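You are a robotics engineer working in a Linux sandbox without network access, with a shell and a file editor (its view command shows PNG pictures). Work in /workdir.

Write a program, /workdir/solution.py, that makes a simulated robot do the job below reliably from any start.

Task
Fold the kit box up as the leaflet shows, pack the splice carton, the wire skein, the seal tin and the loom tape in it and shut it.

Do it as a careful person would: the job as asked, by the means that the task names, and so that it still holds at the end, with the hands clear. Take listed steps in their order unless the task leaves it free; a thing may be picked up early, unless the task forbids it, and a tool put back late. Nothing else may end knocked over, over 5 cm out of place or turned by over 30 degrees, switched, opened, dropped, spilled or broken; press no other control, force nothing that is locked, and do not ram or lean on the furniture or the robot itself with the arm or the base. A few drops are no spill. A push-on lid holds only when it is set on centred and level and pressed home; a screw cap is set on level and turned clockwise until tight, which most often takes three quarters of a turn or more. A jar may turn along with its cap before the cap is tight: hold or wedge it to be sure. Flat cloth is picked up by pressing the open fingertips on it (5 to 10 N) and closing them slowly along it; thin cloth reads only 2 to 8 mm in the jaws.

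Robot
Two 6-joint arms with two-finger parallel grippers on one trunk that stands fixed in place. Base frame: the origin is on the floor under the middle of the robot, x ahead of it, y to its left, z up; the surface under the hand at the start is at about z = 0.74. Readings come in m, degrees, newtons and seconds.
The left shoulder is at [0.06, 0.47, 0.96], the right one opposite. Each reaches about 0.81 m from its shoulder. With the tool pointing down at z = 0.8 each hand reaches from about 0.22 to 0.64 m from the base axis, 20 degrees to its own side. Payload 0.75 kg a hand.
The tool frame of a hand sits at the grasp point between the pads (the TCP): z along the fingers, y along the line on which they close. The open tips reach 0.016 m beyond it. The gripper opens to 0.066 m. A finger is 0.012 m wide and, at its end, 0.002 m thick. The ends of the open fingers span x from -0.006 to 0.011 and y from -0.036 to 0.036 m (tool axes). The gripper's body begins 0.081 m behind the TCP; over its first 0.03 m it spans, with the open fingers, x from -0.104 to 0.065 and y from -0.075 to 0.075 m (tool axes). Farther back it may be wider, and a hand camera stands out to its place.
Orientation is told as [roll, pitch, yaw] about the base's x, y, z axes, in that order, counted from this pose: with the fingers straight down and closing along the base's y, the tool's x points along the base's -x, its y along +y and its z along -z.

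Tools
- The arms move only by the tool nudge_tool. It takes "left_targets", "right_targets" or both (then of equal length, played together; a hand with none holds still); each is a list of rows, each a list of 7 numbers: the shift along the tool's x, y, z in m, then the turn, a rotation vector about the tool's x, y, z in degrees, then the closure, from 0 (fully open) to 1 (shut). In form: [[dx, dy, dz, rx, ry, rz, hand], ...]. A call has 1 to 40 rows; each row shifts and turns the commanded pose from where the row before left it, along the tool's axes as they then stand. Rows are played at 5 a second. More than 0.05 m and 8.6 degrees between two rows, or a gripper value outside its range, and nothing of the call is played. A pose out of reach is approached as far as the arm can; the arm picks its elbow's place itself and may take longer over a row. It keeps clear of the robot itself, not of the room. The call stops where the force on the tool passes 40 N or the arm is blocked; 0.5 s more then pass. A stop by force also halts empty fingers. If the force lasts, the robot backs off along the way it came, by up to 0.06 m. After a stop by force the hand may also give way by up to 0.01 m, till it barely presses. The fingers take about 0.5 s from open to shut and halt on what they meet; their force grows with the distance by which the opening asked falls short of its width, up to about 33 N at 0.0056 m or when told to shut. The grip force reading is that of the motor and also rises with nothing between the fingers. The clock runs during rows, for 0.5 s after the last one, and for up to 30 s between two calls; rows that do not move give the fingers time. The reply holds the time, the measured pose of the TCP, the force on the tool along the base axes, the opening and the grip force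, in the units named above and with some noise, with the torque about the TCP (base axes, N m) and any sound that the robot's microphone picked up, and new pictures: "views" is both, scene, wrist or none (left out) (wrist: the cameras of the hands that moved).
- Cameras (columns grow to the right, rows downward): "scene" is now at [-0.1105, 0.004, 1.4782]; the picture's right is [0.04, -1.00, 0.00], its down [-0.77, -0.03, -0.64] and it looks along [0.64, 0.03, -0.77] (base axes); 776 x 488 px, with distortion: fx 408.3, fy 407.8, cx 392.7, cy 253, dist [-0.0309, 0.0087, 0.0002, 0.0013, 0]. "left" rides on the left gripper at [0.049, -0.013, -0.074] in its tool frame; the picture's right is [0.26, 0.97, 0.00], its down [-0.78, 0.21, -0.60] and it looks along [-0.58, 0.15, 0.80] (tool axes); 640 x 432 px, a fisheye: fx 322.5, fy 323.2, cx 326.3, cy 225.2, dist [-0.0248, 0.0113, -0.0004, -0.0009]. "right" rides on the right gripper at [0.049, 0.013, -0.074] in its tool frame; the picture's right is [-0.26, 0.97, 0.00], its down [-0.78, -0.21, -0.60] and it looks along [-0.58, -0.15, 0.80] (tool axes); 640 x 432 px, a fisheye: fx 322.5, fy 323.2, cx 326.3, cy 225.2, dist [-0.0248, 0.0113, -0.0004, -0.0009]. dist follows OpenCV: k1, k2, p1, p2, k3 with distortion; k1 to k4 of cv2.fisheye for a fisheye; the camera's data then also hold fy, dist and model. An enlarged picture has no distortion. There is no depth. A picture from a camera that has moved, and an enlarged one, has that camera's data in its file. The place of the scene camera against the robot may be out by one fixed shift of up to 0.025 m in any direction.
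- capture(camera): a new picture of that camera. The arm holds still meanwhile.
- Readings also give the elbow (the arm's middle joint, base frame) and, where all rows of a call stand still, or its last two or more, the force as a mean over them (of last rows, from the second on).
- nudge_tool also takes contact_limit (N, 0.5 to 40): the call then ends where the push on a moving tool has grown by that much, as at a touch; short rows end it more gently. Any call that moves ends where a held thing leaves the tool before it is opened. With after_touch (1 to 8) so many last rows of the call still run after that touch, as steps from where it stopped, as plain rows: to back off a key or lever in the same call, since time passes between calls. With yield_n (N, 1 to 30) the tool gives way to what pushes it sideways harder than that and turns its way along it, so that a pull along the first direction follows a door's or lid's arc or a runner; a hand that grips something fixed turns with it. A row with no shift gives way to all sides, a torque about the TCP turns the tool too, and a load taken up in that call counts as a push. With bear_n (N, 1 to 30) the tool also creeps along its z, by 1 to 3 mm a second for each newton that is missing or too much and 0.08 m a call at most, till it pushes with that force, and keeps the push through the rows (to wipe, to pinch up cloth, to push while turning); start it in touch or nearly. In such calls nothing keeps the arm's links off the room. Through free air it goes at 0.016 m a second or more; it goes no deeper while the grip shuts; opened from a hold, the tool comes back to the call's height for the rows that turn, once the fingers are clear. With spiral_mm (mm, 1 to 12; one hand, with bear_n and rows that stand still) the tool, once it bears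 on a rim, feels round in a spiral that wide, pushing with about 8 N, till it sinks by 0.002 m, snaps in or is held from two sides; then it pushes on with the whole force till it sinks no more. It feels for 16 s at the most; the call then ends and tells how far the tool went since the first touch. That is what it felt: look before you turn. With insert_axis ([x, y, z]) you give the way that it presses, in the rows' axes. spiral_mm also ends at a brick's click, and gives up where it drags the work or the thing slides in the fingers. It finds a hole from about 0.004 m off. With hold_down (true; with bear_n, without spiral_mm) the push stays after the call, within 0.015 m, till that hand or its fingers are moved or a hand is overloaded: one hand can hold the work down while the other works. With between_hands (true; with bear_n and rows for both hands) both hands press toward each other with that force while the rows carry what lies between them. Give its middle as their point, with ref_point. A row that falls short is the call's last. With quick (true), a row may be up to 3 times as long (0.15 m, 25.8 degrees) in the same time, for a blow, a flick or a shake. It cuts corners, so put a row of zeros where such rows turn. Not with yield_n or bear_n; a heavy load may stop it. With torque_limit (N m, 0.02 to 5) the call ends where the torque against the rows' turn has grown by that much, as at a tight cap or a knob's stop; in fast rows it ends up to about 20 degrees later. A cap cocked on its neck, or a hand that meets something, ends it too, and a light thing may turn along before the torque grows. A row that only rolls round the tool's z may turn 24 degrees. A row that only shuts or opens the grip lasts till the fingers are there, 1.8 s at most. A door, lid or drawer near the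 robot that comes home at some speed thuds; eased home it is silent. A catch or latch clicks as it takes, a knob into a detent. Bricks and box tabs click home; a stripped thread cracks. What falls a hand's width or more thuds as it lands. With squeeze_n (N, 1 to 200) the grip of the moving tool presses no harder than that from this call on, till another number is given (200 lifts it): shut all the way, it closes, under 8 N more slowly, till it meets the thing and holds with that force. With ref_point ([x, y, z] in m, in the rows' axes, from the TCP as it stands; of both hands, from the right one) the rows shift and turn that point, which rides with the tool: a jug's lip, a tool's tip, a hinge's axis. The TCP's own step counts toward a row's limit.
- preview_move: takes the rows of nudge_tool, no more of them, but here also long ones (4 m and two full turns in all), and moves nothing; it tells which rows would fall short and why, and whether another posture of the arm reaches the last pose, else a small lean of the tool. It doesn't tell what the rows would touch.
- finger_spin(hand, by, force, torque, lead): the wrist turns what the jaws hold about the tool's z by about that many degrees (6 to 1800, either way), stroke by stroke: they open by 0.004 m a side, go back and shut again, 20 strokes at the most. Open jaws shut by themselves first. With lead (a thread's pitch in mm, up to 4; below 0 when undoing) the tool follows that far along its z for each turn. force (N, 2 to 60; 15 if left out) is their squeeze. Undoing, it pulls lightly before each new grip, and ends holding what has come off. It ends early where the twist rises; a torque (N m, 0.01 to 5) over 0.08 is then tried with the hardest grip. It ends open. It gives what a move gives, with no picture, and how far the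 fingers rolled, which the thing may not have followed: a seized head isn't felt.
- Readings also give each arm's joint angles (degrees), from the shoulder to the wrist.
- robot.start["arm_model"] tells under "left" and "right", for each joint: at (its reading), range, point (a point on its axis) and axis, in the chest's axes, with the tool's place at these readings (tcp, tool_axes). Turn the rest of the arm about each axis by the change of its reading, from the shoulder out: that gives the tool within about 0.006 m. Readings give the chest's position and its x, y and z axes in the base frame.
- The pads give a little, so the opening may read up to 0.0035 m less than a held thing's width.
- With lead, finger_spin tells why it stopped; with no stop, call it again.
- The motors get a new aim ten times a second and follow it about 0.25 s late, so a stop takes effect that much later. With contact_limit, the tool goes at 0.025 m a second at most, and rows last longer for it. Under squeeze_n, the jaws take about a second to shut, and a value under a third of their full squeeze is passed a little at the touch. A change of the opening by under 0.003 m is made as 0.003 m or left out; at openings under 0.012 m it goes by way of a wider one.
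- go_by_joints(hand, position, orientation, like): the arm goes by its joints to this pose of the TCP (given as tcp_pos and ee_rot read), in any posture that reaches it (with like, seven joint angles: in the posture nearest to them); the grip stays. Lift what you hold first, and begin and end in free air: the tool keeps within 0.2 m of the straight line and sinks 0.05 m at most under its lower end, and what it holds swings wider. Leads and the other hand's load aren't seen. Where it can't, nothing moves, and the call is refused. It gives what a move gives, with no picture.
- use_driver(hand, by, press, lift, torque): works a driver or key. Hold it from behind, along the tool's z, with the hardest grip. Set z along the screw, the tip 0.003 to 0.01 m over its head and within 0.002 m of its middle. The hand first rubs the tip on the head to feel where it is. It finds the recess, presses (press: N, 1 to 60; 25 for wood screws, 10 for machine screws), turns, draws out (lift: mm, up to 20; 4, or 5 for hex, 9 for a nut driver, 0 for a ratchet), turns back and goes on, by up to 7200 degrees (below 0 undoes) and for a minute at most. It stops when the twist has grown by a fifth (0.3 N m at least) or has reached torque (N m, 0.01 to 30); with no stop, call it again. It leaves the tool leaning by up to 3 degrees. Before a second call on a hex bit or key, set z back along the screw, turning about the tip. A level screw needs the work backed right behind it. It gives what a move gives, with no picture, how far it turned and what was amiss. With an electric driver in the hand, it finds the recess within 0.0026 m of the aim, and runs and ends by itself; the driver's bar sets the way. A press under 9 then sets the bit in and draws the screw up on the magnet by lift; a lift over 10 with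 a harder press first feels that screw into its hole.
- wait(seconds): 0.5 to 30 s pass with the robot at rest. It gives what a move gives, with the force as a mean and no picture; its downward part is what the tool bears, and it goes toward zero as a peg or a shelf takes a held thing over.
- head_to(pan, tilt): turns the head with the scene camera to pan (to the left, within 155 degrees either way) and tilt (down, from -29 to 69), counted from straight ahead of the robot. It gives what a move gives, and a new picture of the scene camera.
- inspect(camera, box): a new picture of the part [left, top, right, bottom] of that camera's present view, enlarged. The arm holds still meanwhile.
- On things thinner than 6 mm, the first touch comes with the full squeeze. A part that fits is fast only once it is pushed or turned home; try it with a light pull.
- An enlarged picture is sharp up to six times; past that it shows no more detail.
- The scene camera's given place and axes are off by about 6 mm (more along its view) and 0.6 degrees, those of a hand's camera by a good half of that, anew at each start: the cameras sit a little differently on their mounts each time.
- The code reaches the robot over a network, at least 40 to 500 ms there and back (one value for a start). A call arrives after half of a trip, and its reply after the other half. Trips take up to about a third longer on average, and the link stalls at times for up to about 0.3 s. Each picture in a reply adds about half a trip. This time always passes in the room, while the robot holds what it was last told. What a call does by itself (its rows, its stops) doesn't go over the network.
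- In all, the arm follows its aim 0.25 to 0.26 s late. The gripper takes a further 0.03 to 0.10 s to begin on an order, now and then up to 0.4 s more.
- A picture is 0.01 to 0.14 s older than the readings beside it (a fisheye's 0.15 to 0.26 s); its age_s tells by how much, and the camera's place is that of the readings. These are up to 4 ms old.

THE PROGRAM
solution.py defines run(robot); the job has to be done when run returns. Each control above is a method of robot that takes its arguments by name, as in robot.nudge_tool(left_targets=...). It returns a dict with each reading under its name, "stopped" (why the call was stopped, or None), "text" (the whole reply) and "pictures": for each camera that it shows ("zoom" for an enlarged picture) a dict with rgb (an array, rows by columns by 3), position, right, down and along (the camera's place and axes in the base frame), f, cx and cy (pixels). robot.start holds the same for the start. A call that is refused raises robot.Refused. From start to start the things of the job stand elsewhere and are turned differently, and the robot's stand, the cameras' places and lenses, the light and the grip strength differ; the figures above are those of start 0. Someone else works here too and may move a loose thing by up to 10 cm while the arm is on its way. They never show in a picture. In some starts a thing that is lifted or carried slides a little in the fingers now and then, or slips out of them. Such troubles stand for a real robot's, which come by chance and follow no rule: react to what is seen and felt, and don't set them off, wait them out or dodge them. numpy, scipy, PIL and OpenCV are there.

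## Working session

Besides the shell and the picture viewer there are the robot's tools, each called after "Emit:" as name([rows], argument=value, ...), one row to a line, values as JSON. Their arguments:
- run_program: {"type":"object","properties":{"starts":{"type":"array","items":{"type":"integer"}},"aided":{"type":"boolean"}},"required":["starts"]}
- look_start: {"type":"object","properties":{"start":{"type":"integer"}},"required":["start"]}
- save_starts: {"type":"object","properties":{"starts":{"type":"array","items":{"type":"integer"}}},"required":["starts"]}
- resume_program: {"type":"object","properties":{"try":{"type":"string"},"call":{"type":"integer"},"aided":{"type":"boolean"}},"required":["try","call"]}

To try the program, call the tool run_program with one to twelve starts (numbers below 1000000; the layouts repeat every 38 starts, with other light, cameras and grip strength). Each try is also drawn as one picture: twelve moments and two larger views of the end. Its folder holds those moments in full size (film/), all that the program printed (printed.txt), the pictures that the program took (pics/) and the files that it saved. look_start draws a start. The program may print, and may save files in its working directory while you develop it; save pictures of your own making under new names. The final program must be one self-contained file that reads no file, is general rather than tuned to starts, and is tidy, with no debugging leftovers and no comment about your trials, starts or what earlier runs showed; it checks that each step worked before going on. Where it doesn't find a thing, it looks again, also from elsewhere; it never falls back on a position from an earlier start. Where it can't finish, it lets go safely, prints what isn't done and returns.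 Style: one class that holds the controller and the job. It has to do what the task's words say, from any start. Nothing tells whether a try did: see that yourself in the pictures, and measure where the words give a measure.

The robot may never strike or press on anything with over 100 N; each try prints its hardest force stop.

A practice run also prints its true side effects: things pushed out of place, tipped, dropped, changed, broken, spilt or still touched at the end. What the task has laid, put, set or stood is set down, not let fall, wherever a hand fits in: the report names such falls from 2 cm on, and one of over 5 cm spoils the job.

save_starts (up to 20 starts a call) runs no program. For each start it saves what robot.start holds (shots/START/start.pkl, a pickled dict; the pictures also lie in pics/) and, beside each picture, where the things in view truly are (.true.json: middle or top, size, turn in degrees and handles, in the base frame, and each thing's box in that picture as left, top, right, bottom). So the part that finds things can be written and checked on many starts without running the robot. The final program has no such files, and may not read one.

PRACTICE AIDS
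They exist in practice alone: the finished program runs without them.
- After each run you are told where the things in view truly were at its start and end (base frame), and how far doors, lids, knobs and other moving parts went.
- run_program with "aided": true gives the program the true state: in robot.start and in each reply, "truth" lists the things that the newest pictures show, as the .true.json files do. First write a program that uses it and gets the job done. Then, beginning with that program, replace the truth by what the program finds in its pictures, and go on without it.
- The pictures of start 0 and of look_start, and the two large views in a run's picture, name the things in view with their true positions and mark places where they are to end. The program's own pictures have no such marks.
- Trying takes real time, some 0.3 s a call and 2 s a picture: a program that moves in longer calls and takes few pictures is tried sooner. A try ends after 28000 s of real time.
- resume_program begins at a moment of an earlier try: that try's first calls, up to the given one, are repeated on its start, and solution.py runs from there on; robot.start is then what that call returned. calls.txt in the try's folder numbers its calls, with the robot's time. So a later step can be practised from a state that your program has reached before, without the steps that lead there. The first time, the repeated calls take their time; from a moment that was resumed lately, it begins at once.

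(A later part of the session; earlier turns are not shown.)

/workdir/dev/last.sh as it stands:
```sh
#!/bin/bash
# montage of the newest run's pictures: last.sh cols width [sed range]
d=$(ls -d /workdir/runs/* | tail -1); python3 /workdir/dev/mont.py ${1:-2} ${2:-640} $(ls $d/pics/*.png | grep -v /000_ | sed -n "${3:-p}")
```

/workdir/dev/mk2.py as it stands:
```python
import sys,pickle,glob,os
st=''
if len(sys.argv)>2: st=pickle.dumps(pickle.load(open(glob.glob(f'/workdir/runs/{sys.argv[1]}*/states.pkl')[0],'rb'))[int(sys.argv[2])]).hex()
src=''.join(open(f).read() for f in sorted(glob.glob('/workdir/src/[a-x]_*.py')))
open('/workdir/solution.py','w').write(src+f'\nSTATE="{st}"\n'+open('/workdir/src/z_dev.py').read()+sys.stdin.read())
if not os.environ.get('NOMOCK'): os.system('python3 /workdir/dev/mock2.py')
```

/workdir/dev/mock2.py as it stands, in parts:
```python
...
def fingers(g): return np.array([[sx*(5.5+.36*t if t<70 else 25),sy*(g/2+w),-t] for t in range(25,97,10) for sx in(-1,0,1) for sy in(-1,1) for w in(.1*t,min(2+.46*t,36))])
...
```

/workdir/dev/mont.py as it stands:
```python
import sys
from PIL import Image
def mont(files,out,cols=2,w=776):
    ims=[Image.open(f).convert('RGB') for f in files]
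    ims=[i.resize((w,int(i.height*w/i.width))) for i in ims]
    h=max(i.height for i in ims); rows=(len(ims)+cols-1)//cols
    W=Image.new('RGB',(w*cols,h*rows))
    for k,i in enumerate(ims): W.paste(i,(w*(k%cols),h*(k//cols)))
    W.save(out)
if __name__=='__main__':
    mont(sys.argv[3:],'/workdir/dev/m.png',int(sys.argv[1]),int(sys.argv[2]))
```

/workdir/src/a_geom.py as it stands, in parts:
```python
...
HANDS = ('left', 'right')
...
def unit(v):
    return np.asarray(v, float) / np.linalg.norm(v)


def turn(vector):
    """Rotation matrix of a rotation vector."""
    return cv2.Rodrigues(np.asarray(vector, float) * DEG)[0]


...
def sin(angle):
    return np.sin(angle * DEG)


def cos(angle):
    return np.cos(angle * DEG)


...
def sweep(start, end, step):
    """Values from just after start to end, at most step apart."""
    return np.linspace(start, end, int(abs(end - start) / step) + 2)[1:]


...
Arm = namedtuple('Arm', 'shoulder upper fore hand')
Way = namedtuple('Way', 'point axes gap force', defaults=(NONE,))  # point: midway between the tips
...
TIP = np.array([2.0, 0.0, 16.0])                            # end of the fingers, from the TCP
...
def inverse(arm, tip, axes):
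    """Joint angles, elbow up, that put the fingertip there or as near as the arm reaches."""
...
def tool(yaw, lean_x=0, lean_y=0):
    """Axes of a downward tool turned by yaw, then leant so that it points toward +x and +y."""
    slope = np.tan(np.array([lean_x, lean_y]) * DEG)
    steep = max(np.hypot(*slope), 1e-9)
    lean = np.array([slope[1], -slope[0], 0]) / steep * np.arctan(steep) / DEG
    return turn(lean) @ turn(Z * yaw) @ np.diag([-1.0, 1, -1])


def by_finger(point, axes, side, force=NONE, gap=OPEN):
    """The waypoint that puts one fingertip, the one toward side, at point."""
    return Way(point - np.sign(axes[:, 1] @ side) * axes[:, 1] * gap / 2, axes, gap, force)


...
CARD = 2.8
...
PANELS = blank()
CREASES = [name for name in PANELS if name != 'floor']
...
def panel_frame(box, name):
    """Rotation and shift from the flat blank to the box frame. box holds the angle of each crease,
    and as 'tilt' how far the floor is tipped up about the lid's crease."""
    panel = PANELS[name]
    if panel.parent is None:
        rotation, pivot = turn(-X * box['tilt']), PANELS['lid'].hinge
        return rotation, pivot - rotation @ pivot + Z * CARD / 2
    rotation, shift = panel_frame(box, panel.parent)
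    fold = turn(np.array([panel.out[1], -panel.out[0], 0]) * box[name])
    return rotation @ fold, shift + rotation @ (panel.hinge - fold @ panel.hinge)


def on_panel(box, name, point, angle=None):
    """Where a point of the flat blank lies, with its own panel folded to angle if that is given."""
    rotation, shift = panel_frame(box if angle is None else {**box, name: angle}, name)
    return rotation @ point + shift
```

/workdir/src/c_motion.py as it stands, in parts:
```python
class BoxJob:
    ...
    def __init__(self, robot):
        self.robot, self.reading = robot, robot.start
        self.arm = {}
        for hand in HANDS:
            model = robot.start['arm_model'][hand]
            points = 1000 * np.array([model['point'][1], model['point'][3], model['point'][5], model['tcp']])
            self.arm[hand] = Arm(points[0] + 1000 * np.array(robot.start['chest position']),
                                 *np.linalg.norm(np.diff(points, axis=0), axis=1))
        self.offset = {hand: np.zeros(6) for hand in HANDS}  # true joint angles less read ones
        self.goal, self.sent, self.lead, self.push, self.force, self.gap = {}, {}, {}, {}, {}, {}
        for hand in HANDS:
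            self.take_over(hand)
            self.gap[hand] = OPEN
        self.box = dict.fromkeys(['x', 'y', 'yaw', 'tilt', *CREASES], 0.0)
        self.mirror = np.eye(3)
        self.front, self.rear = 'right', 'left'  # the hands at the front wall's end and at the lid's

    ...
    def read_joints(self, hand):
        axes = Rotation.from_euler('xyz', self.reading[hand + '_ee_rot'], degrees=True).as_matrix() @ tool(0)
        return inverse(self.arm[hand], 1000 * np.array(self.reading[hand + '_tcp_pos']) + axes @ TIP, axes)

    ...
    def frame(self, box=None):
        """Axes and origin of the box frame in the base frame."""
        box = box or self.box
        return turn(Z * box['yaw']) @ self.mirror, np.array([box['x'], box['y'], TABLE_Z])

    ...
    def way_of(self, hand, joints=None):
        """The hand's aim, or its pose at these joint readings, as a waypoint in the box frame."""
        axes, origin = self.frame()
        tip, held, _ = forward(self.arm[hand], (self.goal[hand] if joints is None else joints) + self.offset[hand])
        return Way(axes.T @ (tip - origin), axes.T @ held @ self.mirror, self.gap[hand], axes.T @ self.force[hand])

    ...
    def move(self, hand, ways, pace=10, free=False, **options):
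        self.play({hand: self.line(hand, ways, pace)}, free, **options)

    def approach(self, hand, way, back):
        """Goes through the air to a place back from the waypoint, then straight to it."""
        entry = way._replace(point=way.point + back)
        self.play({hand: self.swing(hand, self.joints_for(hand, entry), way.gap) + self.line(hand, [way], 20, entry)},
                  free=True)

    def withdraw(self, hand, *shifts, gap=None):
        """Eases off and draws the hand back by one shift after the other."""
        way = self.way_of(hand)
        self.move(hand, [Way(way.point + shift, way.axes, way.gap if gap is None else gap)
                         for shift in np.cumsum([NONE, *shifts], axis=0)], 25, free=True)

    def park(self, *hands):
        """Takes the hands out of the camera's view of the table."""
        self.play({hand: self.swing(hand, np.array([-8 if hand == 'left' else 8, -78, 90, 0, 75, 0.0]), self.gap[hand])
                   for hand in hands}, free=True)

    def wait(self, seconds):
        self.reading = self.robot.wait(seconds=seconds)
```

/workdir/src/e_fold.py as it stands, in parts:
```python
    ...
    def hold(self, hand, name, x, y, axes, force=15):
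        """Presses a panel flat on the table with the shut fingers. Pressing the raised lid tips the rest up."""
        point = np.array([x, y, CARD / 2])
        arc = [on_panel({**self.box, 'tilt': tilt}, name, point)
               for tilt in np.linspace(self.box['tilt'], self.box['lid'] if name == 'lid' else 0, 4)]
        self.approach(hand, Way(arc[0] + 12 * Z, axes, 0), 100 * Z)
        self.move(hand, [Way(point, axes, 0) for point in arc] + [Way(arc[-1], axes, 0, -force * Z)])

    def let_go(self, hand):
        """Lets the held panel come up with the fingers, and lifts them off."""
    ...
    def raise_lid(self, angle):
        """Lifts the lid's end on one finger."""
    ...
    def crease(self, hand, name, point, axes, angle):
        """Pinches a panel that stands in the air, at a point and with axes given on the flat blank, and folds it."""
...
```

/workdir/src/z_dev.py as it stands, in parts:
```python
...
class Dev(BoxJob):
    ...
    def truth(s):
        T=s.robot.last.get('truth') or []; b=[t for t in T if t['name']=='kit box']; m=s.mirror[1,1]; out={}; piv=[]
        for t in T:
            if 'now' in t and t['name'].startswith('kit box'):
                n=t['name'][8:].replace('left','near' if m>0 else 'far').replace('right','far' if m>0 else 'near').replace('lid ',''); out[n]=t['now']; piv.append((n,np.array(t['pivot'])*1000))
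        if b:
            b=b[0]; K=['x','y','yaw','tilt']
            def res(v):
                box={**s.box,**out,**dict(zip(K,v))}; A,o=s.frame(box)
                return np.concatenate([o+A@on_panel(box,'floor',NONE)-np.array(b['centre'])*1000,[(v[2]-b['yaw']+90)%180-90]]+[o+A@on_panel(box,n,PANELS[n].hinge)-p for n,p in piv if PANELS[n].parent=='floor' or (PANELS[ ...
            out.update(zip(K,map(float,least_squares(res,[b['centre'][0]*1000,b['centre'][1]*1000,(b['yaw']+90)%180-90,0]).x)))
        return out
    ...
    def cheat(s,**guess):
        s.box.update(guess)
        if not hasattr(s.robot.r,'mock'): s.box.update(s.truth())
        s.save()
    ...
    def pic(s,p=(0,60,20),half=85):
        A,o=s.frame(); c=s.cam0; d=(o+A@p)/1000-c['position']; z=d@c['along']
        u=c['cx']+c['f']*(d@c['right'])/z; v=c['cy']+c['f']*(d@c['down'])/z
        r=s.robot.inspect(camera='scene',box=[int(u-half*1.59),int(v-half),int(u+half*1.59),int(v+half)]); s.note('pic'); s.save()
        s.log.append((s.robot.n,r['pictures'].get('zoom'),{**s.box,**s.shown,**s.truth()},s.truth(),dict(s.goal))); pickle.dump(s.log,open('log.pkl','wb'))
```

Emit:
run_program(starts=[23], aided=true)

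```text
start 23: the program crashed; ended at 0 s after 0 calls; force stops 0; side effects: none; picture: runs/031_start23/film.png
truly, at the start (base frame, m): kit box middle [0.432, -0.057, 0.741], turned -1.0 degrees; splice carton middle [0.453, -0.357, 0.75], turned 33.0 degrees; kit box inside top [0.432, -0.056, 0.743], turned -1.0 degrees; wire skein middle [0.481, 0.477, 0.749], turned 26.0 degrees; seal tin middle [0.55, -0.429, 0.749], turned 114.0 degrees; loom tape middle [0.636, -0.446, 0.749], turned 163.0 degrees; kit box left back ear middle [0.319, 0.066, 0.741], turned to 0.0 degrees (shut 90.0, open 0.0); kit box back wall middle [0.435, 0.063, 0.741], turned to -0.0 degrees (shut 90.0, open 0.0); kit box left side middle [0.316, -0.054, 0.741], turned to 0.0 degrees (shut 90.0, open 0.0); kit box inner wall middle [0.427, -0.232, 0.741], turned to 0.0 degrees (shut 90.0, open 0.0); kit box left lid wing middle [0.332, 0.185, 0.741], turned to 0.0 degrees (shut 90.0, open 0.0); kit box wall top middle [0.428, -0.206, 0.741], turned to -0.0 degrees (shut 90.0, open 0.0); kit box lid middle [0.438, 0.179, 0.741], turned to 0.0 degrees (shut 90.0, open 0.0); kit box left front ear middle [0.313, -0.177, 0.741], turned to -0.0 degrees (shut 90.0, open 0.0); kit box front wall middle [0.429, -0.178, 0.741], turned to -0.0 degrees (shut 90.0, open 0.0); kit box right back ear middle [0.55, 0.06, 0.741], turned to 0.0 degrees (shut 90.0, open 0.0)
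truly, at the end (base frame, m): kit box middle [0.432, -0.057, 0.741], turned -1.0 degrees; splice carton middle [0.453, -0.357, 0.75], turned 33.0 degrees; kit box inside top [0.432, -0.056, 0.743], turned -1.0 degrees; wire skein middle [0.481, 0.477, 0.749], turned 26.0 degrees; seal tin middle [0.55, -0.429, 0.749], turned 114.0 degrees; loom tape middle [0.636, -0.446, 0.749], turned 163.0 degrees; kit box left back ear middle [0.319, 0.066, 0.741], turned to 0.0 degrees (shut 90.0, open 0.0); kit box back wall middle [0.435, 0.063, 0.741], turned to -0.0 degrees (shut 90.0, open 0.0); kit box left side middle [0.316, -0.054, 0.741], turned to 0.0 degrees (shut 90.0, open 0.0); kit box inner wall middle [0.427, -0.232, 0.741], turned to 0.0 degrees (shut 90.0, open 0.0); kit box left lid wing middle [0.332, 0.185, 0.741], turned to 0.0 degrees (shut 90.0, open 0.0); kit box wall top middle [0.428, -0.206, 0.741], turned to -0.0 degrees (shut 90.0, open 0.0); kit box lid middle [0.438, 0.179, 0.741], turned to 0.0 degrees (shut 90.0, open 0.0); kit box left front ear middle [0.313, -0.177, 0.741], turned to -0.0 degrees (shut 90.0, open 0.0); kit box front wall middle [0.429, -0.178, 0.741], turned to -0.0 degrees (shut 90.0, open 0.0); kit box right back ear middle [0.55, 0.06, 0.741], turned to 0.0 degrees (shut 90.0, open 0.0)
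truly, parts that move: kit box left back ear turns from 90 (shut) to 0 (open) degrees: 0 at the start, 0 to 0 on the way, 0 at the end; kit box back wall turns from 90 (shut) to 0 (open) degrees: -0 at the start, -0 to -0 on the way, -0 at the end; kit box left side turns from 90 (shut) to 0 (open) degrees: 0 at the start, 0 to 0 on the way, 0 at the end; kit box inner wall turns from 90 (shut) to 0 (open) degrees: 0 at the start, 0 to 0 on the way, 0 at the end; kit box left lid wing turns from 90 (shut) to 0 (open) degrees: 0 at the start, 0 to 0 on the way, 0 at the end; kit box wall top turns from 90 (shut) to 0 (open) degrees: -0 at the start, -0 to -0 on the way, -0 at the end; kit box lid turns from 90 (shut) to 0 (open) degrees: 0 at the start, 0 to 0 on the way, 0 at the end; kit box left front ear turns from 90 (shut) to 0 (open) degrees: -0 at the start, -0 to -0 on the way, -0 at the end
Traceback (most recent call last):
  File "solution.py", line 471, in run
    j.park(*HANDS); j.pic(); j.cheat()
    ~~~~~~^^^^^^^^
  File "solution.py", line 296, in park
    self.play({hand: self.swing(hand, np.array([-8 if hand == 'left' else 8, -78, 90, 0, 75, 0.0]), self.gap[hand])
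    ~~~~~~~~~^^^^^^^^^^^^^^^^^^^^^^^^^^^^^^^^^^^^^^^^^^^^^^^^^^^^^^^^^^^^^^^^^^^^^^^^^^^^^^^^^^^^^^^^^^^^^^^^^^^^^^
  File "solution.py", line 450, in play
    if hasattr(s.robot.r,'mock'): s.robot.r.check(s,paths)
                                  ~~~~~~~~~~~~~~~^^^^^^^^^
TypeError: Robot.__getattr__.<locals>.call() takes 0 positional arguments but 2 were given
```

```bash
cd /workdir; sed -i "s/hasattr(s.robot.r,'mock')/(s.robot.r.mock is True)/" src/z_dev.py solution.py
```

```text
(no output)
```

Emit:
run_program(starts=[23], aided=true)

```text
start 23: the program crashed; ended at 49 s after 21 calls; force stops 0; side effects: rk box lid is still touched; picture: runs/032_start23/film.png
truly, at the start (base frame, m): kit box middle [0.432, -0.057, 0.741], turned -1.0 degrees; splice carton middle [0.453, -0.357, 0.75], turned 33.0 degrees; kit box inside top [0.432, -0.056, 0.743], turned -1.0 degrees; wire skein middle [0.481, 0.477, 0.749], turned 26.0 degrees; seal tin middle [0.55, -0.429, 0.749], turned 114.0 degrees; loom tape middle [0.636, -0.446, 0.749], turned 163.0 degrees; kit box left back ear middle [0.319, 0.066, 0.741], turned to 0.0 degrees (shut 90.0, open 0.0); kit box back wall middle [0.435, 0.063, 0.741], turned to -0.0 degrees (shut 90.0, open 0.0); kit box left side middle [0.316, -0.054, 0.741], turned to 0.0 degrees (shut 90.0, open 0.0); kit box inner wall middle [0.427, -0.232, 0.741], turned to 0.0 degrees (shut 90.0, open 0.0); kit box left lid wing middle [0.332, 0.185, 0.741], turned to 0.0 degrees (shut 90.0, open 0.0); kit box wall top middle [0.428, -0.206, 0.741], turned to -0.0 degrees (shut 90.0, open 0.0); kit box lid middle [0.438, 0.179, 0.741], turned to 0.0 degrees (shut 90.0, open 0.0); kit box left front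 ear middle [0.313, -0.177, 0.741], turned to -0.0 degrees (shut 90.0, open 0.0); kit box front wall middle [0.429, -0.178, 0.741], turned to -0.0 degrees (shut 90.0, open 0.0); kit box right back ear middle [0.55, 0.06, 0.741], turned to 0.0 degrees (shut 90.0, open 0.0)
truly, at the end (base frame, m): kit box middle [0.432, -0.053, 0.761], turned -2.0 degrees; splice carton middle [0.453, -0.357, 0.75], turned 33.0 degrees; kit box inside top [0.432, -0.051, 0.762], turned -2.0 degrees; wire skein middle [0.481, 0.477, 0.749], turned 26.0 degrees; seal tin middle [0.55, -0.429, 0.749], turned 114.0 degrees; loom tape middle [0.636, -0.446, 0.749], turned 163.0 degrees; kit box lid middle [0.441, 0.181, 0.741], turned to 10.0 degrees (shut 90.0, open 0.0); kit box right lid wing middle [0.547, 0.181, 0.741], turned to 0.0 degrees (shut 90.0, open 0.0); kit box left lid wing middle [0.335, 0.189, 0.741], turned to 0.0 degrees (shut 90.0, open 0.0); kit box lid flap middle [0.445, 0.292, 0.742], turned to 1.4 degrees (shut 90.0, open 0.0); kit box back wall middle [0.437, 0.066, 0.746], turned to -3.3 degrees (shut 90.0, open 0.0); kit box right back ear middle [0.552, 0.062, 0.747], turned to 0.0 degrees (shut 90.0, open 0.0); kit box left back ear middle [0.321, 0.07, 0.747], turned to 0.0 degrees (shut 90.0, open 0.0); kit box right side middle [0.548, -0.058, 0.761], turned to 0.0 degrees (shut 90.0, open 0.0); kit box left side middle [0.317, -0.049, 0.761], turned to 0.0 degrees (shut 90.0, open 0.0); kit box inner wall middle [0.426, -0.227, 0.781], turned to -0.0 degrees (shut 90.0, open 0.0)
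truly, parts that move: kit box left back ear turns from 90 (shut) to 0 (open) degrees: 0 at the start, 0 to 0 on the way, 0 at the end; kit box back wall turns from 90 (shut) to 0 (open) degrees: -0 at the start, -3.3 to -0 on the way, -3.3 at the end; kit box left side turns from 90 (shut) to 0 (open) degrees: 0 at the start, 0 to 0 on the way, 0 at the end; kit box inner wall turns from 90 (shut) to 0 (open) degrees: 0 at the start, 0 to 0 on the way, -0 at the end; kit box left lid wing turns from 90 (shut) to 0 (open) degrees: 0 at the start, 0 to 0 on the way, 0 at the end; kit box wall top turns from 90 (shut) to 0 (open) degrees: -0 at the start, -0 to -0 on the way, -0 at the end; kit box lid turns from 90 (shut) to 0 (open) degrees: 0 at the start, 0 to 53.5 on the way, 10 at the end; kit box left front ear turns from 90 (shut) to 0 (open) degrees: -0 at the start, -0 to -0 on the way, 0 at the end
2 pic | X=432 Y=-57 YA=-1
4 hold r 4,126,8 e4,1,5 F7,10,22 g0.0 | X=434 Y=-53
6 scoop_ l 0,346,16 e1,0,2 F-3,2,9 g65.7 | 
7 scoop_ l 2,340,15 e3,5,0 F-5,10,7 g66.1 | 
8 scoop_ l 0,306,132 e1,0,-1 F0,6,0 g66.1 | FL=3 LI=31
10 pic | LI=5 FL=1
12 raise_ l 0,235,172 e0,4,-4 F-3,3,-1 g66.1 | LI=54 Y=-55
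14 raise_ l 1,312,88 e1,2,-2 F0,0,1 g66.1 | LI=22
18 pic | 
20 hold l 0,236,2 e0,1,-1 F7,-6,17 g0.0 | LI=10 bW=-3 X=432 TI=7
21 pic | 
Traceback (most recent call last):
  File "solution.py", line 477, in run
    j.crease(F,n,np.array([s*119,-130,0]),turn(Z*s*10)@np.c_[s*X,-s*Z,Y],70); j.cheat(**{n:35})
    ~~~~~~~~^^^^^^^^^^^^^^^^^^^^^^^^^^^^^^^^^^^^^^^^^^^^^^^^^^^^^^^^^^^^^^^^
  File "solution.py", line 358, in crease
    self.approach(hand, way(rest, 50), -60 * way(rest, 50).axes[:, 2])
    ~~~~~~~~~~~~~^^^^^^^^^^^^^^^^^^^^^^^^^^^^^^^^^^^^^^^^^^^^^^^^^^^^^
  File "solution.py", line 285, in approach
    self.play({hand: self.swing(hand, self.joints_for(hand, entry), way.gap) + self.line(hand, [way], 20, entry)},
    ~~~~~~~~~^^^^^^^^^^^^^^^^^^^^^^^^^^^^^^^^^^^^^^^^^^^^^^^^^^^^^^^^^^^^^^^^^^^^^^^^^^^^^^^^^^^^^^^^^^^^^^^^^^^^^
  File "solution.py", line 451, in play
    try: super().play(paths,free,**kw)
         ~~~~~~~~~~~~^^^^^^^^^^^^^^^^^
  File "solution.py", line 268, in play
    targets = {hand + '_targets': [self.row(hand, *rows[min(i, len(rows) - 1)])
                                   ~~~~~~~~^^^^^^^^^^^^^^^^^^^^^^^^^^^^^^^^^^^^
  File "solution.py", line 253, in row
    raise RuntimeError(f'the {hand} arm does not reach')
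RuntimeError: the right arm does not reach
```

```bash
cd /workdir; python3 dev/mk2.py 032 10 <<'E'
def run(robot):
    j=Dev(robot,23); F,B=j.front,j.rear
    j.raise_lid(82); j.let_go(F); j.park(*HANDS); j.pic(); j.cheat(lid=38)
    j.hold(B,'lid',0,235,tool(-30,0,-10)); j.pic(); j.cheat(tilt=22,lid=24)
    for s,n in((1,'far side'),(-1,'near side')):
        j.crease(F,n,np.array([s*119,-130,0]),turn(Z*s*10)@np.c_[s*X,-s*Z,Y],70); j.cheat(**{n:35})
    j.park(F); j.pic()
E
```

```text
mock okWARN 20 ['hold', 'move'] {'box': 0} lid [array([-34., -40.,  82., -10.,  41.,  10.])]
```

Emit:
resume_program(try="runs/032_start23", call=10, aided=true)

```text
start 23: the program crashed; ended at 51 s after 11 calls; force stops 0; side effects: rk box lid is still touched; picture: runs/033_start23/film.png
truly, at the start (base frame, m): kit box middle [0.432, -0.057, 0.741], turned -1.0 degrees; splice carton middle [0.453, -0.357, 0.75], turned 33.0 degrees; kit box inside top [0.432, -0.056, 0.743], turned -1.0 degrees; wire skein middle [0.481, 0.477, 0.749], turned 26.0 degrees; seal tin middle [0.55, -0.429, 0.749], turned 114.0 degrees; loom tape middle [0.636, -0.446, 0.749], turned 163.0 degrees; kit box left back ear middle [0.319, 0.066, 0.741], turned to 0.0 degrees (shut 90.0, open 0.0); kit box back wall middle [0.435, 0.063, 0.741], turned to -0.0 degrees (shut 90.0, open 0.0); kit box left side middle [0.316, -0.054, 0.741], turned to 0.0 degrees (shut 90.0, open 0.0); kit box inner wall middle [0.427, -0.232, 0.741], turned to 0.0 degrees (shut 90.0, open 0.0); kit box left lid wing middle [0.332, 0.185, 0.741], turned to 0.0 degrees (shut 90.0, open 0.0); kit box wall top middle [0.428, -0.206, 0.741], turned to -0.0 degrees (shut 90.0, open 0.0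); kit box lid middle [0.438, 0.179, 0.741], turned to 0.0 degrees (shut 90.0, open 0.0); kit box left front ear middle [0.313, -0.177, 0.741], turned to -0.0 degrees (shut 90.0, open 0.0); kit box front wall middle [0.429, -0.178, 0.741], turned to -0.0 degrees (shut 90.0, open 0.0); kit box right back ear middle [0.55, 0.06, 0.741], turned to 0.0 degrees (shut 90.0, open 0.0)
truly, at the end (base frame, m): kit box middle [0.434, -0.053, 0.743], turned -1.0 degrees; splice carton middle [0.453, -0.357, 0.75], turned 33.0 degrees; kit box inside top [0.434, -0.051, 0.745], turned -1.0 degrees; wire skein middle [0.481, 0.477, 0.749], turned 26.0 degrees; seal tin middle [0.55, -0.429, 0.749], turned 114.0 degrees; loom tape middle [0.636, -0.446, 0.749], turned 163.0 degrees; kit box lid middle [0.44, 0.183, 0.741], turned to 2.7 degrees (shut 90.0, open 0.0); kit box right lid wing middle [0.546, 0.184, 0.741], turned to 0.0 degrees (shut 90.0, open 0.0); kit box left lid wing middle [0.334, 0.189, 0.741], turned to 0.0 degrees (shut 90.0, open 0.0); kit box lid flap middle [0.443, 0.294, 0.742], turned to 1.4 degrees (shut 90.0, open 0.0); kit box back wall middle [0.437, 0.068, 0.743], turned to -3.1 degrees (shut 90.0, open 0.0); kit box right back ear middle [0.552, 0.064, 0.744], turned to 0.0 degrees (shut 90.0, open 0.0); kit box left back ear middle [0.321, 0.07, 0.744], turned to 0.0 degrees (shut 90.0, open 0.0); kit box right side middle [0.549, -0.056, 0.743], turned to 0.0 degrees (shut 90.0, open 0.0); kit box left side middle [0.318, -0.05, 0.743], turned to 0.0 degrees (shut 90.0, open 0.0); kit box inner wall middle [0.429, -0.228, 0.742], turned to -0.0 degrees (shut 90.0, open 0.0)
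truly, parts that move: kit box left back ear turns from 90 (shut) to 0 (open) degrees: 0 at the start, 0 to 0 on the way, 0 at the end; kit box back wall turns from 90 (shut) to 0 (open) degrees: -0 at the start, -3.1 to -0 on the way, -3.1 at the end; kit box left side turns from 90 (shut) to 0 (open) degrees: 0 at the start, 0 to 0 on the way, 0 at the end; kit box inner wall turns from 90 (shut) to 0 (open) degrees: 0 at the start, 0 to 0 on the way, -0 at the end; kit box left lid wing turns from 90 (shut) to 0 (open) degrees: 0 at the start, 0 to 0 on the way, 0 at the end; kit box wall top turns from 90 (shut) to 0 (open) degrees: -0 at the start, -0 to -0 on the way, -0 at the end; kit box lid turns from 90 (shut) to 0 (open) degrees: 0 at the start, 0 to 77.1 on the way, 2.7 at the end; kit box left front ear turns from 90 (shut) to 0 (open) degrees: -0 at the start, -0 to -0 on the way, 0 at the end
12 raise_ l 0,156,197 e0,3,-5 F-4,3,-1 g66.1 | LI=77 Y=-55
14 raise_ l -1,294,116 e-1,0,-2 F0,0,1 g66.1 | LI=34
18 pic | 
20 hold l -1,237,2 e-1,2,-1 F6,-5,17 g0.0 | LI=3 bW=-3 Y=-53
21 pic | 
Traceback (most recent call last):
  File "solution.py", line 474, in run
    j.crease(F,n,np.array([s*119,-130,0]),turn(Z*s*10)@np.c_[s*X,-s*Z,Y],70); j.cheat(**{n:35})
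    ~~~~~~~~^^^^^^^^^^^^^^^^^^^^^^^^^^^^^^^^^^^^^^^^^^^^^^^^^^^^^^^^^^^^^^^^
  File "solution.py", line 358, in crease
    self.approach(hand, way(rest, 50), -60 * way(rest, 50).axes[:, 2])
    ~~~~~~~~~~~~~^^^^^^^^^^^^^^^^^^^^^^^^^^^^^^^^^^^^^^^^^^^^^^^^^^^^^
  File "solution.py", line 285, in approach
    self.play({hand: self.swing(hand, self.joints_for(hand, entry), way.gap) + self.line(hand, [way], 20, entry)},
    ~~~~~~~~~^^^^^^^^^^^^^^^^^^^^^^^^^^^^^^^^^^^^^^^^^^^^^^^^^^^^^^^^^^^^^^^^^^^^^^^^^^^^^^^^^^^^^^^^^^^^^^^^^^^^^
  File "solution.py", line 451, in play
    try: super().play(paths,free,**kw)
         ~~~~~~~~~~~~^^^^^^^^^^^^^^^^^
  File "solution.py", line 268, in play
    targets = {hand + '_targets': [self.row(hand, *rows[min(i, len(rows) - 1)])
                                   ~~~~~~~~^^^^^^^^^^^^^^^^^^^^^^^^^^^^^^^^^^^^
  File "solution.py", line 253, in row
    raise RuntimeError(f'the {hand} arm does not reach')
RuntimeError: the right arm does not reach
```

```bash
cd /workdir; dev/last.sh 2 640
```

```text
(no output)
```

View /workdir/dev/m.png

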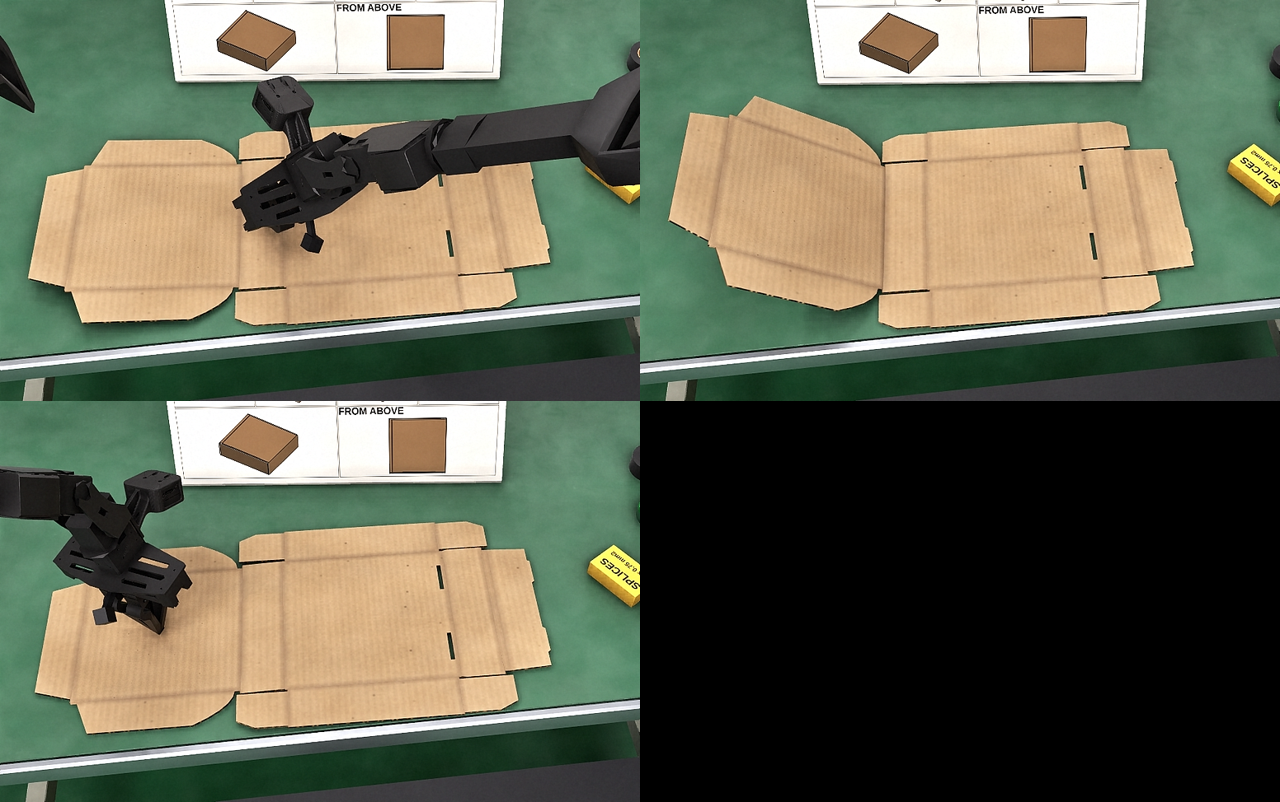

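```bash
cd /workdir; python3 - <<'E'
import re
p='src/a_geom.py'; s=open(p).read()
s=s.replace('''    """Rotation and shift from the flat blank to the box frame. box holds the angle of each crease,
    and as 'tilt' how far the floor is tipped up about the lid's crease."""''','''    """Rotation and shift from the flat blank to the box frame; box holds the angle of each crease."""''')
s=s.replace('''        rotation, pivot = turn(-X * box['tilt']), PANELS['lid'].hinge
        return rotation, pivot - rotation @ pivot + Z * CARD / 2
''','''        return np.eye(3), Z * CARD / 2
''')
s=s.replace('''def on_panel(box, name, point, angle=None):
    """Where a point of the flat blank lies, with its own panel folded to angle if that is given."""
    rotation, shift = panel_frame(box if angle is None else {**box, name: angle}, name)
''','''def on_panel(box, name, point):
    """Where a point of the flat blank lies on the folded box."""
    rotation, shift = panel_frame(box, name)
''')
open(p,'w').write(s)
p='src/c_motion.py'; s=open(p).read(); s=s.replace("'yaw', 'tilt', ","'yaw', "); open(p,'w').write(s)
p='src/z_dev.py'; s=open(p).read(); s=s.replace("K=['x','y','yaw','tilt']","K=['x','y','yaw']").replace("(b['yaw']+90)%180-90,0]).x)))","(b['yaw']+90)%180-90]).x))); out['tilt']=b['tilt']"); open(p,'w').write(s)
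E
cat > src/e_fold.py <<'E'

    # --------------------------------------------------------------------------------- folding

    def hold(self, hand, x, y, axes, force=15):
        """Presses a point of the blank flat on the table with the shut fingers."""
        name = 'lid' if y > PANELS['lid'].hinge[1] else 'floor'
        arc = [on_panel({key: angle * share for key, angle in self.box.items()}, name, np.array([x, y, CARD / 2]))
               for share in np.linspace(1, 0, 6 if name == 'lid' else 1)]
        self.approach(hand, Way(arc[0] + 12 * Z, axes, 0), 90 * Z)
        self.move(hand, [Way(point, axes, 0) for point in arc] + [Way(arc[-1], axes, 0, -force * Z)])

    def scoop(self, hand, crease, name, x, axes, angle, force):
        """Rubs the end of a flat panel up with a fingertip until the crease takes a set."""
        panel = PANELS[name]
        out, end = panel.out, panel.hinge * Y + panel.depth * panel.out + x * X
        self.approach(hand, by_finger(end + 12 * out + 14 * Z, axes, out), 70 * Z)
        self.move(hand, [by_finger(end + 12 * out, axes, out, -1.5 * Z)], 4)
        level = (self.way_of(hand, self.read_joints(hand)).point - self.way_of(hand).point) * Z
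        self.move(hand, [by_finger(end - 2 * out + level, axes, out, -force * out - 1.5 * Z)], 3)
        slip = self.way_of(hand, self.read_joints(hand)).point - by_finger(end + CARD / 2 * Z, axes, out).point
        self.move(hand, [by_finger(on_panel({**self.box, crease: fold}, name, end) + slip * (0, 1, 1), axes, out,
                                   force * (sin(14 - fold) * Z - cos(14 - fold) * out))
                         for fold in sweep(0, angle, 4)])
        self.withdraw(hand, 25 * out + 10 * Z)

    def lever_side(self, hand, side, ear, axes):
        """Stands the scooped ear up, pinches it and levers the side off the table with it."""
        out, upright, angle = PANELS[side].out, 65, 52
        spot = PANELS[ear].hinge + 2 * out

        def under(fold, radius, drop):
            return by_finger(on_panel({**self.box, ear: fold}, ear, spot - radius * Y - 2 * Z) + drop * axes[:, 2],
                             axes, -Y, gap=40)

        def way(fold, gap, force=0):
            roll = turn(np.cross(out, Z) * (fold - self.box[side]))
            point = on_panel({**self.box, ear: upright, side: fold}, ear, spot - 28 * Y)
            return Way(point, roll @ axes, gap, force * roll @ unit(Z - out))

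        rest = self.box[ear]
        low = under(rest, 59, 0).point[2] - by_finger(7 * Z, axes, -Y, gap=40).point[2]
        first = under(rest, 59, min(low, 25))
        self.approach(hand, first._replace(point=first.point - 12 * Y), 30 * Z - 10 * Y)
        self.move(hand, [first] + [under(fold, 59, min(low, 25)) for fold in sweep(rest, upright, 12)]
                  + [under(upright, 28, 0), way(self.box[side], 12)] + [way(self.box[side], 0)] * 3)
        self.move(hand, [way(fold, 0, 3) for fold in sweep(self.box[side], angle, 5)] + [way(angle, 0, 3)] * 10)
        self.move(hand, [way(fold, 0) for fold in sweep(angle, angle / 2, 5)] + [way(angle / 2, 50)] * 2)
        self.withdraw(hand, -60 * way(angle / 2, 0).axes[:, 2])

    def crease(self, hand, name, point, axes, angle):
        """Pinches a panel that stands in the air, at a point and with axes given on the flat blank, and folds it."""
        def way(fold, gap):
            rotation, shift = panel_frame({**self.box, name: fold}, name)
            return Way(rotation @ point + shift, rotation @ axes, gap)

        rest = self.box[name]
        self.approach(hand, way(rest, 50), -60 * way(rest, 50).axes[:, 2])
        self.move(hand, [way(rest, 0)] * 4)
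        self.move(hand, [way(fold, 0) for fold in sweep(rest, angle, 5)] + [way(angle, 0)] * 8)
        self.move(hand, [way(fold, 0) for fold in sweep(angle, angle / 2, 5)] + [way(angle / 2, 40)] * 3)
        self.withdraw(hand, -80 * way(angle / 2, 40).axes[:, 2])

    def push_over(self, hand, name, along, stance, angle):
        """Pushes a half-raised panel on past upright with one finger and keeps it there while its crease yields.
        stance lists the panel's angle and, for each, the tool's yaw and leans."""
        panel, rest = PANELS[name], self.box[name]
        foot, bite = panel.hinge + along + CARD / 2 * Z, 12
        folds, *leans = np.transpose(stance)

        def way(fold, force, back=0):
            axes = tool(*(np.interp(fold, folds, values) for values in leans))
            up = cos(fold) * panel.out + sin(fold) * Z
            ahead = cos(fold) * Z - sin(fold) * panel.out
            point = foot + panel.depth * up - bite * (Z if fold < 90 else up) - CARD / 2 * ahead
            if fold < 90:
                ahead = (cos(fold) * Z / 2 - panel.out) / (cos(fold) ** 2 / 2 + sin(fold))
            back += 6 * abs(axes[:, 0] @ panel.out)
            return by_finger(point + back * panel.out, axes, panel.out, force * ahead, 56)

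        def resistance(fold):
            return min(5 * (fold - rest), 90 + fold / 2) / (panel.depth - bite * (fold > 90))

        self.approach(hand, way(rest, 0, 12), 80 * Z)
        for part in np.array_split(np.r_[rest, sweep(rest, angle, 8)], 5):
            self.move(hand, [way(fold, resistance(fold)) for fold in part])
        self.wait(6)
        self.move(hand, [way(fold, resistance(angle) * (fold - 90) / (angle - 90)) for fold in sweep(angle, 90, 12)])
        self.withdraw(hand, 70 * Z)

    def push_ear(self, hand, name, axes, angle):
        """Sweeps an ear of a standing side inward with the shut fingers and keeps it there."""
        panel, rest = PANELS[name], self.box[name]
        spot = panel.hinge + 33 * panel.out + 10 * np.sign(panel.hinge[0]) * X

        def way(fold, force=0.0):
            rotation, shift = panel_frame({**self.box, name: fold}, name)
            return Way(rotation @ (spot - 10 * Z) + shift, axes, 0, force * rotation[:, 2])

        self.approach(hand, way(rest - 20), 80 * Z)
        self.move(hand, [way(fold, np.clip((fold - rest) / 20, 0, 1.5)) for fold in sweep(rest - 20, angle, 14)])
        self.wait(5)
        self.move(hand, [way(fold) for fold in sweep(angle, 60, 20)], 15)
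        self.withdraw(hand, 80 * Z)
E
python3 dev/mk2.py <<'E'
def run(robot):
    j=Dev(robot,23); j.box.update(j.truth()); F,B=j.front,j.rear
    j.park(*HANDS); j.pic(); j.cheat()
    for s,n in((1,'far'),(-1,'near')):
        side,ear=n+' side',n+' front ear'
        j.hold(B,0,-20,tool(60,10,-35)); j.cheat()
        j.scoop(F,ear,ear,s*112,tool(0,0,25),55,4.5); j.cheat(**{ear:24})
        j.lever_side(F,side,ear,turn(X*25)@tool(0,-s*10,0)); j.park(F); j.pic((0,-30,20),55); j.cheat(**{ear:33,side:25})
        j.push_over(F,side,-72*Y,[(55,-s*90,-s*8,20),(88,-s*18,0,8),(140,-s*18,0,8),(160,-s*40,0,5)],158)
        j.park(F); j.withdraw(B,100*Z); j.pic((0,-30,20),55); j.cheat(**{ear:0,side:92})
E
```

```text
,0 g66.0 | 
7 scoop r 112,-121,14 e0,0,0 F0,-1,0 g66.0 | 
8 scoop r 112,-95,63 e0,0,0 F0,-1,0 g66.0 | 
11 lever_ r 118,-105,27 e0,0,0 F0,-1,0 g2.0 | 
11 lever_ r 118,-105,27 e27,0,-12 F0,-1,0 g2.0 | 

^^^^^^^^^^^^^^^^^^^^^^^^^^^^^^
  File "/workdir/solution.py", line 278, in move
    self.play({hand: self.line(hand, ways, pace)}, free, **options)
    ~~~~~~~~~^^^^^^^^^^^^^^^^^^^^^^^^^^^^^^^^^^^^^^^^^^^^^^^^^^^^^^
  File "/workdir/solution.py", line 452, in play
    try: super().play(paths,free,**kw)
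         ~~~~~~~~~~~~^^^^^^^^^^^^^^^^^
  File "/workdir/solution.py", line 266, in play
    targets = {hand + '_targets': [self.row(hand, *rows[min(i, len(rows) - 1)])
                                   ~~~~~~~~^^^^^^^^^^^^^^^^^^^^^^^^^^^^^^^^^^^^
  File "/workdir/solution.py", line 251, in row
    raise RuntimeError(f'the {hand} arm does not reach')
RuntimeError: the right arm does not reach
WARN 12 ['lever_side', 'move'] {'sing': 8, 'lim': -12}  [array([  34.,  -43.,   97., -182.,   14., -159.])]
```

```bash
cd /workdir; cat > dev/kin.py <<'E'
exec(open('/workdir/src/a_geom.py').read())
np.set_printoptions(precision=0,suppress=True,linewidth=200)
A={'F':Arm(np.array([60,-470,960.]),305.9,300,199.7),'B':Arm(np.array([60,470,960.]),305.9,300,199.7)}
def boxpts(x,y,z): return np.array([[a,b,c] for a in x for b in y for c in z],float)
BODY=np.r_[boxpts((-22,22),(-75,75),(-110,-81)),boxpts((-104,0),(-25,25),(-150,-105)),boxpts((38,60),(-24,24),(-92,-66))]-TIP
def ev(h,ways,x0,y0,yaw=0):
    Rz=turn(Z*yaw); Q=np.array([inverse(A[h],Rz@p+[x0,y0,740],Rz@R) for p,R in ways]); P=np.vstack([p+BODY@R.T for p,R in ways]); W=P@Rz.T+[x0,y0,740]
    return np.array([Q[:,4].min(),abs(Q[:,3]).max(),abs(Q[:,5]).max(),Q[:,2].min(),P[:,2].min(),np.hypot(np.maximum(W[:,0]-170,0),np.maximum(W[:,2]-830,0)).min()])
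BOX=dict.fromkeys(CREASES,0.)
E
python3 - <<'E'
exec(open('/workdir/dev/kin.py').read())
for s,n in((1,'far'),(-1,'near')):
  side,ear=n+' side',n+' front ear'; out=s*X
  for e in (42,50,58,65,80):
    for phi in (0,10,20):
      ax=turn(X*(90-e))@tool(0,-s*phi,0)
      W=[(on_panel({**BOX,ear:e,side:f},ear,PANELS[ear].hinge+2*out-28*Y),turn(np.cross(out,Z)*f)@ax) for f in range(0,49,6)]
      print(n,e,phi,*[ev('F',W,x,y) for x,y in((400,-50),(430,-50),(400,20),(400,-120))])
E
```

```text
far 42 0 [ 37. 137. 129.  73.  16. 209.] [ 37. 132. 123.  64.  16. 239.] [ 31. 146. 129.  65.  16. 209.] [ 42. 127. 129.  78.  16. 209.]
far 42 10 [ 35. 115. 109.  61.  26. 226.] [ 35. 108. 102.  49.  26. 255.] [ 29. 120. 105.  51.  26. 226.] [ 41. 108. 111.  66.  26. 226.]
far 42 20 [ 34.  87.  82.  45.  20. 240.] [ 35.  80.  75.  27.  20. 270.] [ 29.  85.  72.  31.  20. 240.] [ 39.  84.  88.  52.  20. 240.]
far 50 0 [ 26. 151. 136.  71.  24. 205.] [ 26. 145. 131.  62.  24. 234.] [ 20. 161. 139.  62.  24. 205.] [ 32. 140. 135.  78.  24. 205.]
far 50 10 [ 25. 124. 112.  59.  40. 220.] [ 25. 115. 103.  47.  40. 250.] [ 19. 128. 109.  47.  40. 220.] [ 31. 117. 113.  66.  40. 220.]
far 50 20 [ 24.  85.  74.  42.  38. 231.] [ 26.  75.  65.  23.  38. 261.] [ 20.  76.  58.  26.  38. 231.] [ 30.  85.  83.  51.  38. 231.]
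far 58 0 [ 15. 169. 149.  68.  32. 202.] [ 15. 163. 144.  58.  32. 232.] [  9. 176. 157.  57.  32. 202.] [ 21. 155. 144.  76.  32. 202.]
far 58 10 [ 14. 139. 121.  55.  48. 213.] [ 14. 124. 107.  43.  48. 243.] [  8. 147. 123.  42.  48. 213.] [ 20. 129. 119.  64.  48. 213.]
far 58 20 [ 15.  72.  56.  38.  56. 224.] [ 18.  61.  46.  15.  56. 254.] [ 13.  48.  25.  14.  56. 224.] [ 20.  81.  73.  49.  56. 224.]
far 65 0 [  7. 176. 166.  65.  38. 201.] [  5. 176. 164.  54.  38. 231.] [  3. 146. 177.  51.  38. 201.] [ 12. 174. 156.  74.  38. 201.]
far 65 10 [  5. 172. 149.  51.  55. 209.] [  5. 148. 126.  37.  55. 239.] [  4. 110. 139.  34.  55. 209.] [ 11. 148. 132.  61.  55. 209.]
far 65 20 [ 10.  37.  16.  33.  70. 220.] [ 14.  32.  20.   0.  70. 250.] [ 14.  31.  26.   0.  70. 220.] [ 12.  67.  53.  46.  70. 220.]
far 80 0 [ 17. 109. 143.  53.  48. 198.] [ 17. 106. 137.  41.  48. 228.] [ 25.  88. 125.  33.  48. 198.] [ 11. 132. 161.  66.  48. 198.]
far 80 10 [ 18.  73. 105.  37.  65. 205.] [ 17.  64.  93.  16.  65. 235.] [ 25.  56.  92.   0.  65. 205.] [ 11. 100. 126.  53.  65. 205.]
far 80 20 [ 22.  28.  59.   0.  81. 216.] [ 24.  23.  51.   0.  81. 246.] [ 31.  26.  61.   0.  81. 216.] [ 15.  27.  52.  36.  81. 216.]
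near 42 0 [ 42. 111.  72.  99.  -3.  54.] [ 41. 103.  67.  92.  -3.  84.] [ 36. 115.  65.  91.  -3.  54.] [ 46. 100.  78. 104.  -3.  54.]
near 42 10 [ 40. 136.  91. 106.  21.  36.] [ 39. 128.  86. 100.  21.  66.] [ 33. 143.  86.  98.  21.  36.] [ 44. 124.  96. 111.  21.  36.]
near 42 20 [ 35. 161. 106. 112.  21.  20.] [ 34. 154. 103. 106.  21.  50.] [ 29. 170. 104. 103.  21.  20.] [ 40. 148. 110. 118.  21.  20.]
near 50 0 [ 31. 101.  58.  94.   8.  54.] [32. 92. 52. 86.  8. 84.] [ 26. 100.  47.  85.   8.  54.] [ 36.  95.  66. 100.   8.  54.]
near 50 10 [ 28. 133.  84. 100.  34.  36.] [ 28. 123.  77.  94.  34.  66.] [ 21. 137.  77.  91.  34.  36.] [ 33. 124.  89. 107.  34.  36.]
near 50 20 [ 24. 166. 108. 107.  39.  20.] [ 24. 158. 104. 100.  39.  50.] [ 17. 177. 111.  97.  39.  20.] [ 30. 154. 110. 113.  39.  20.]
near 58 0 [24. 81. 34. 88. 18. 54.] [26. 73. 29. 80. 18. 84.] [21. 72. 18. 77. 18. 54.] [28. 82. 47. 95. 18. 54.]
near 58 10 [ 16. 121.  69.  94.  45.  36.] [ 16. 107.  58.  87.  45.  66.] [  9. 108.  48.  84.  45.  36.] [ 22. 118.  78. 102.  45.  36.]
near 58 20 [ 13. 177. 117. 101.  57.  20.] [ 13. 165. 110.  94.  57.  50.] [  6. 162. 132.  90.  57.  20.] [ 19. 161. 113. 108.  57.  20.]
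near 65 0 [21. 55. 16. 82. 26. 54.] [24. 50. 18. 74. 26. 84.] [22. 49. 24. 70. 26. 54.] [23. 62. 23. 90. 26. 54.]
near 65 10 [ 8. 76. 21. 89. 53. 38.] [11. 63. 19. 82. 53. 67.] [ 9. 46. 32. 77. 53. 38.] [12. 99. 55. 97. 53. 38.]
near 65 20 [  2. 152. 147.  95.  68.  20.] [  5. 166. 138.  89.  68.  50.] [  6.  88. 153.  84.  68.  20.] [  9. 175. 123. 104.  68.  20.]
near 80 0 [32. 34. 42. 69. 38. 56.] [35. 33. 39. 60. 38. 85.] [38. 38. 51. 52. 38. 56.] [28. 30. 30. 80. 38. 56.]
near 80 10 [23. 31. 64. 76. 66. 40.] [25. 29. 58. 68. 66. 70.] [30. 33. 70. 61. 66. 40.] [17. 27. 54. 87. 66. 40.]
near 80 20 [ 20.  42. 103.  83.  81.  25.] [19. 38. 94. 76. 81. 52.] [27. 33. 97. 68. 81. 25.] [ 13.  57. 112.  94.  81.  25.]
```

```bash
cd /workdir; python3 - <<'E'
p='src/e_fold.py'; s=open(p).read()
a=s.index('    def lever_side'); b=s.index('    def crease')
s=s[:a]+'''    def lever_side(self, hand, side, ear):
        """Slides a finger under the scooped ear, pinches it and levers the side off the table with it."""
        out, rest, angle = PANELS[side].out, self.box[side], 52
        spot, axes = PANELS[ear].hinge + 2 * out - 26 * Y, turn(X * 45) @ tool(0, -10 * out[0])

        def way(fold, gap, force=0):
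            roll = turn(np.cross(out, Z) * fold)
            point = on_panel({**self.box, ear: 45, side: fold}, ear, spot)
            return Way(point, roll @ axes, gap, force * roll @ unit(2 * Z - out))

        self.approach(hand, by_finger(spot - 48 * Y + 7 * Z, axes, -Y, gap=40), 30 * Z - 10 * Y)
        self.move(hand, [by_finger(spot - 12 * Y + 7 * Z, axes, -Y, gap=40),
                         by_finger(way(rest, 0).point - 6 * Z, axes, -Y, gap=26), way(rest, 14)] + [way(rest, 0)] * 3)
        self.move(hand, [way(fold, 0, 3) for fold in sweep(rest, angle, 5)] + [way(angle, 0, 3)] * 10)
        self.move(hand, [way(fold, 0) for fold in sweep(angle, angle / 2, 5)] + [way(angle / 2, 30)] * 2)
        self.withdraw(hand, -60 * way(angle / 2, 0).axes[:, 2])

'''+s[b:]
open(p,'w').write(s)
E
cat > /tmp/t1.py <<'E'
def run(robot):
    j=Dev(robot,23); j.box.update(j.truth()); F,B=j.front,j.rear
    j.park(*HANDS); j.pic(); j.cheat()
    for s,n in((1,'far'),(-1,'near')):
        side,ear=n+' side',n+' front ear'
        j.hold(B,0,-20,tool(60,10,-35)); j.cheat()
        j.scoop(F,ear,ear,s*112,tool(0,0,25),50,4.5); j.cheat(**{ear:24})
        j.lever_side(F,side,ear); j.park(F); j.pic((0,-50,20),50); j.cheat(**{ear:23,side:25})
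        j.push_over(F,side,-72*Y,[(55,-s*90,-s*8,20),(88,-s*18,0,8),(140,-s*18,0,8),(160,-s*40,0,5)],158)
        j.park(F); j.withdraw(B,100*Z); j.pic((0,-50,20),50); j.cheat(**{ear:0,side:92})
E
python3 dev/mk2.py < /tmp/t1.py
```

```text
mock okWARN 17 ['push_over', 'approach'] {'lim': 4}  [array([ 27., -15.,  33.,  19.,  73., 112.])]
WARN 38 ['lever_side', 'move'] {'table': 9}  [array([ 23., -37.,  95.,  60.,  68.,   4.])]
WARN 43 ['push_over', 'approach'] {'sing': 17}  [array([ 52., -52., 108.,  21.,  17., -59.])]
WARN 44 ['push_over', 'move'] {'sing': 18}  [array([ 49., -53., 105.,  18.,  22., -58.])]
WARN 48 ['push_over', 'move'] {'hh': 18}  [array([ 43., -43.,  85.,   2.,  47.,   4.])]
```

```bash
cd /workdir; sed -i 's/j.hold(B,0,-20,/j.hold(B,-s*20,-15,/; s/(55,-s\*90,-s\*8,20)/(55,-s*90,-s*6,18+7*s)/' /tmp/t1.py; python3 dev/mk2.py < /tmp/t1.py
```

```text
mock okWARN 38 ['lever_side', 'move'] {'table': 9}  [array([ 23., -37.,  95.,  60.,  68.,   4.])]
WARN 48 ['push_over', 'move'] {'hh': 11}  [array([ 43., -43.,  85.,   2.,  47.,   4.])]
WARN 50 ['push_over', 'move'] {'hh': 18}  [array([ 46., -51.,  96.,   5.,  42.,  24.])]
```

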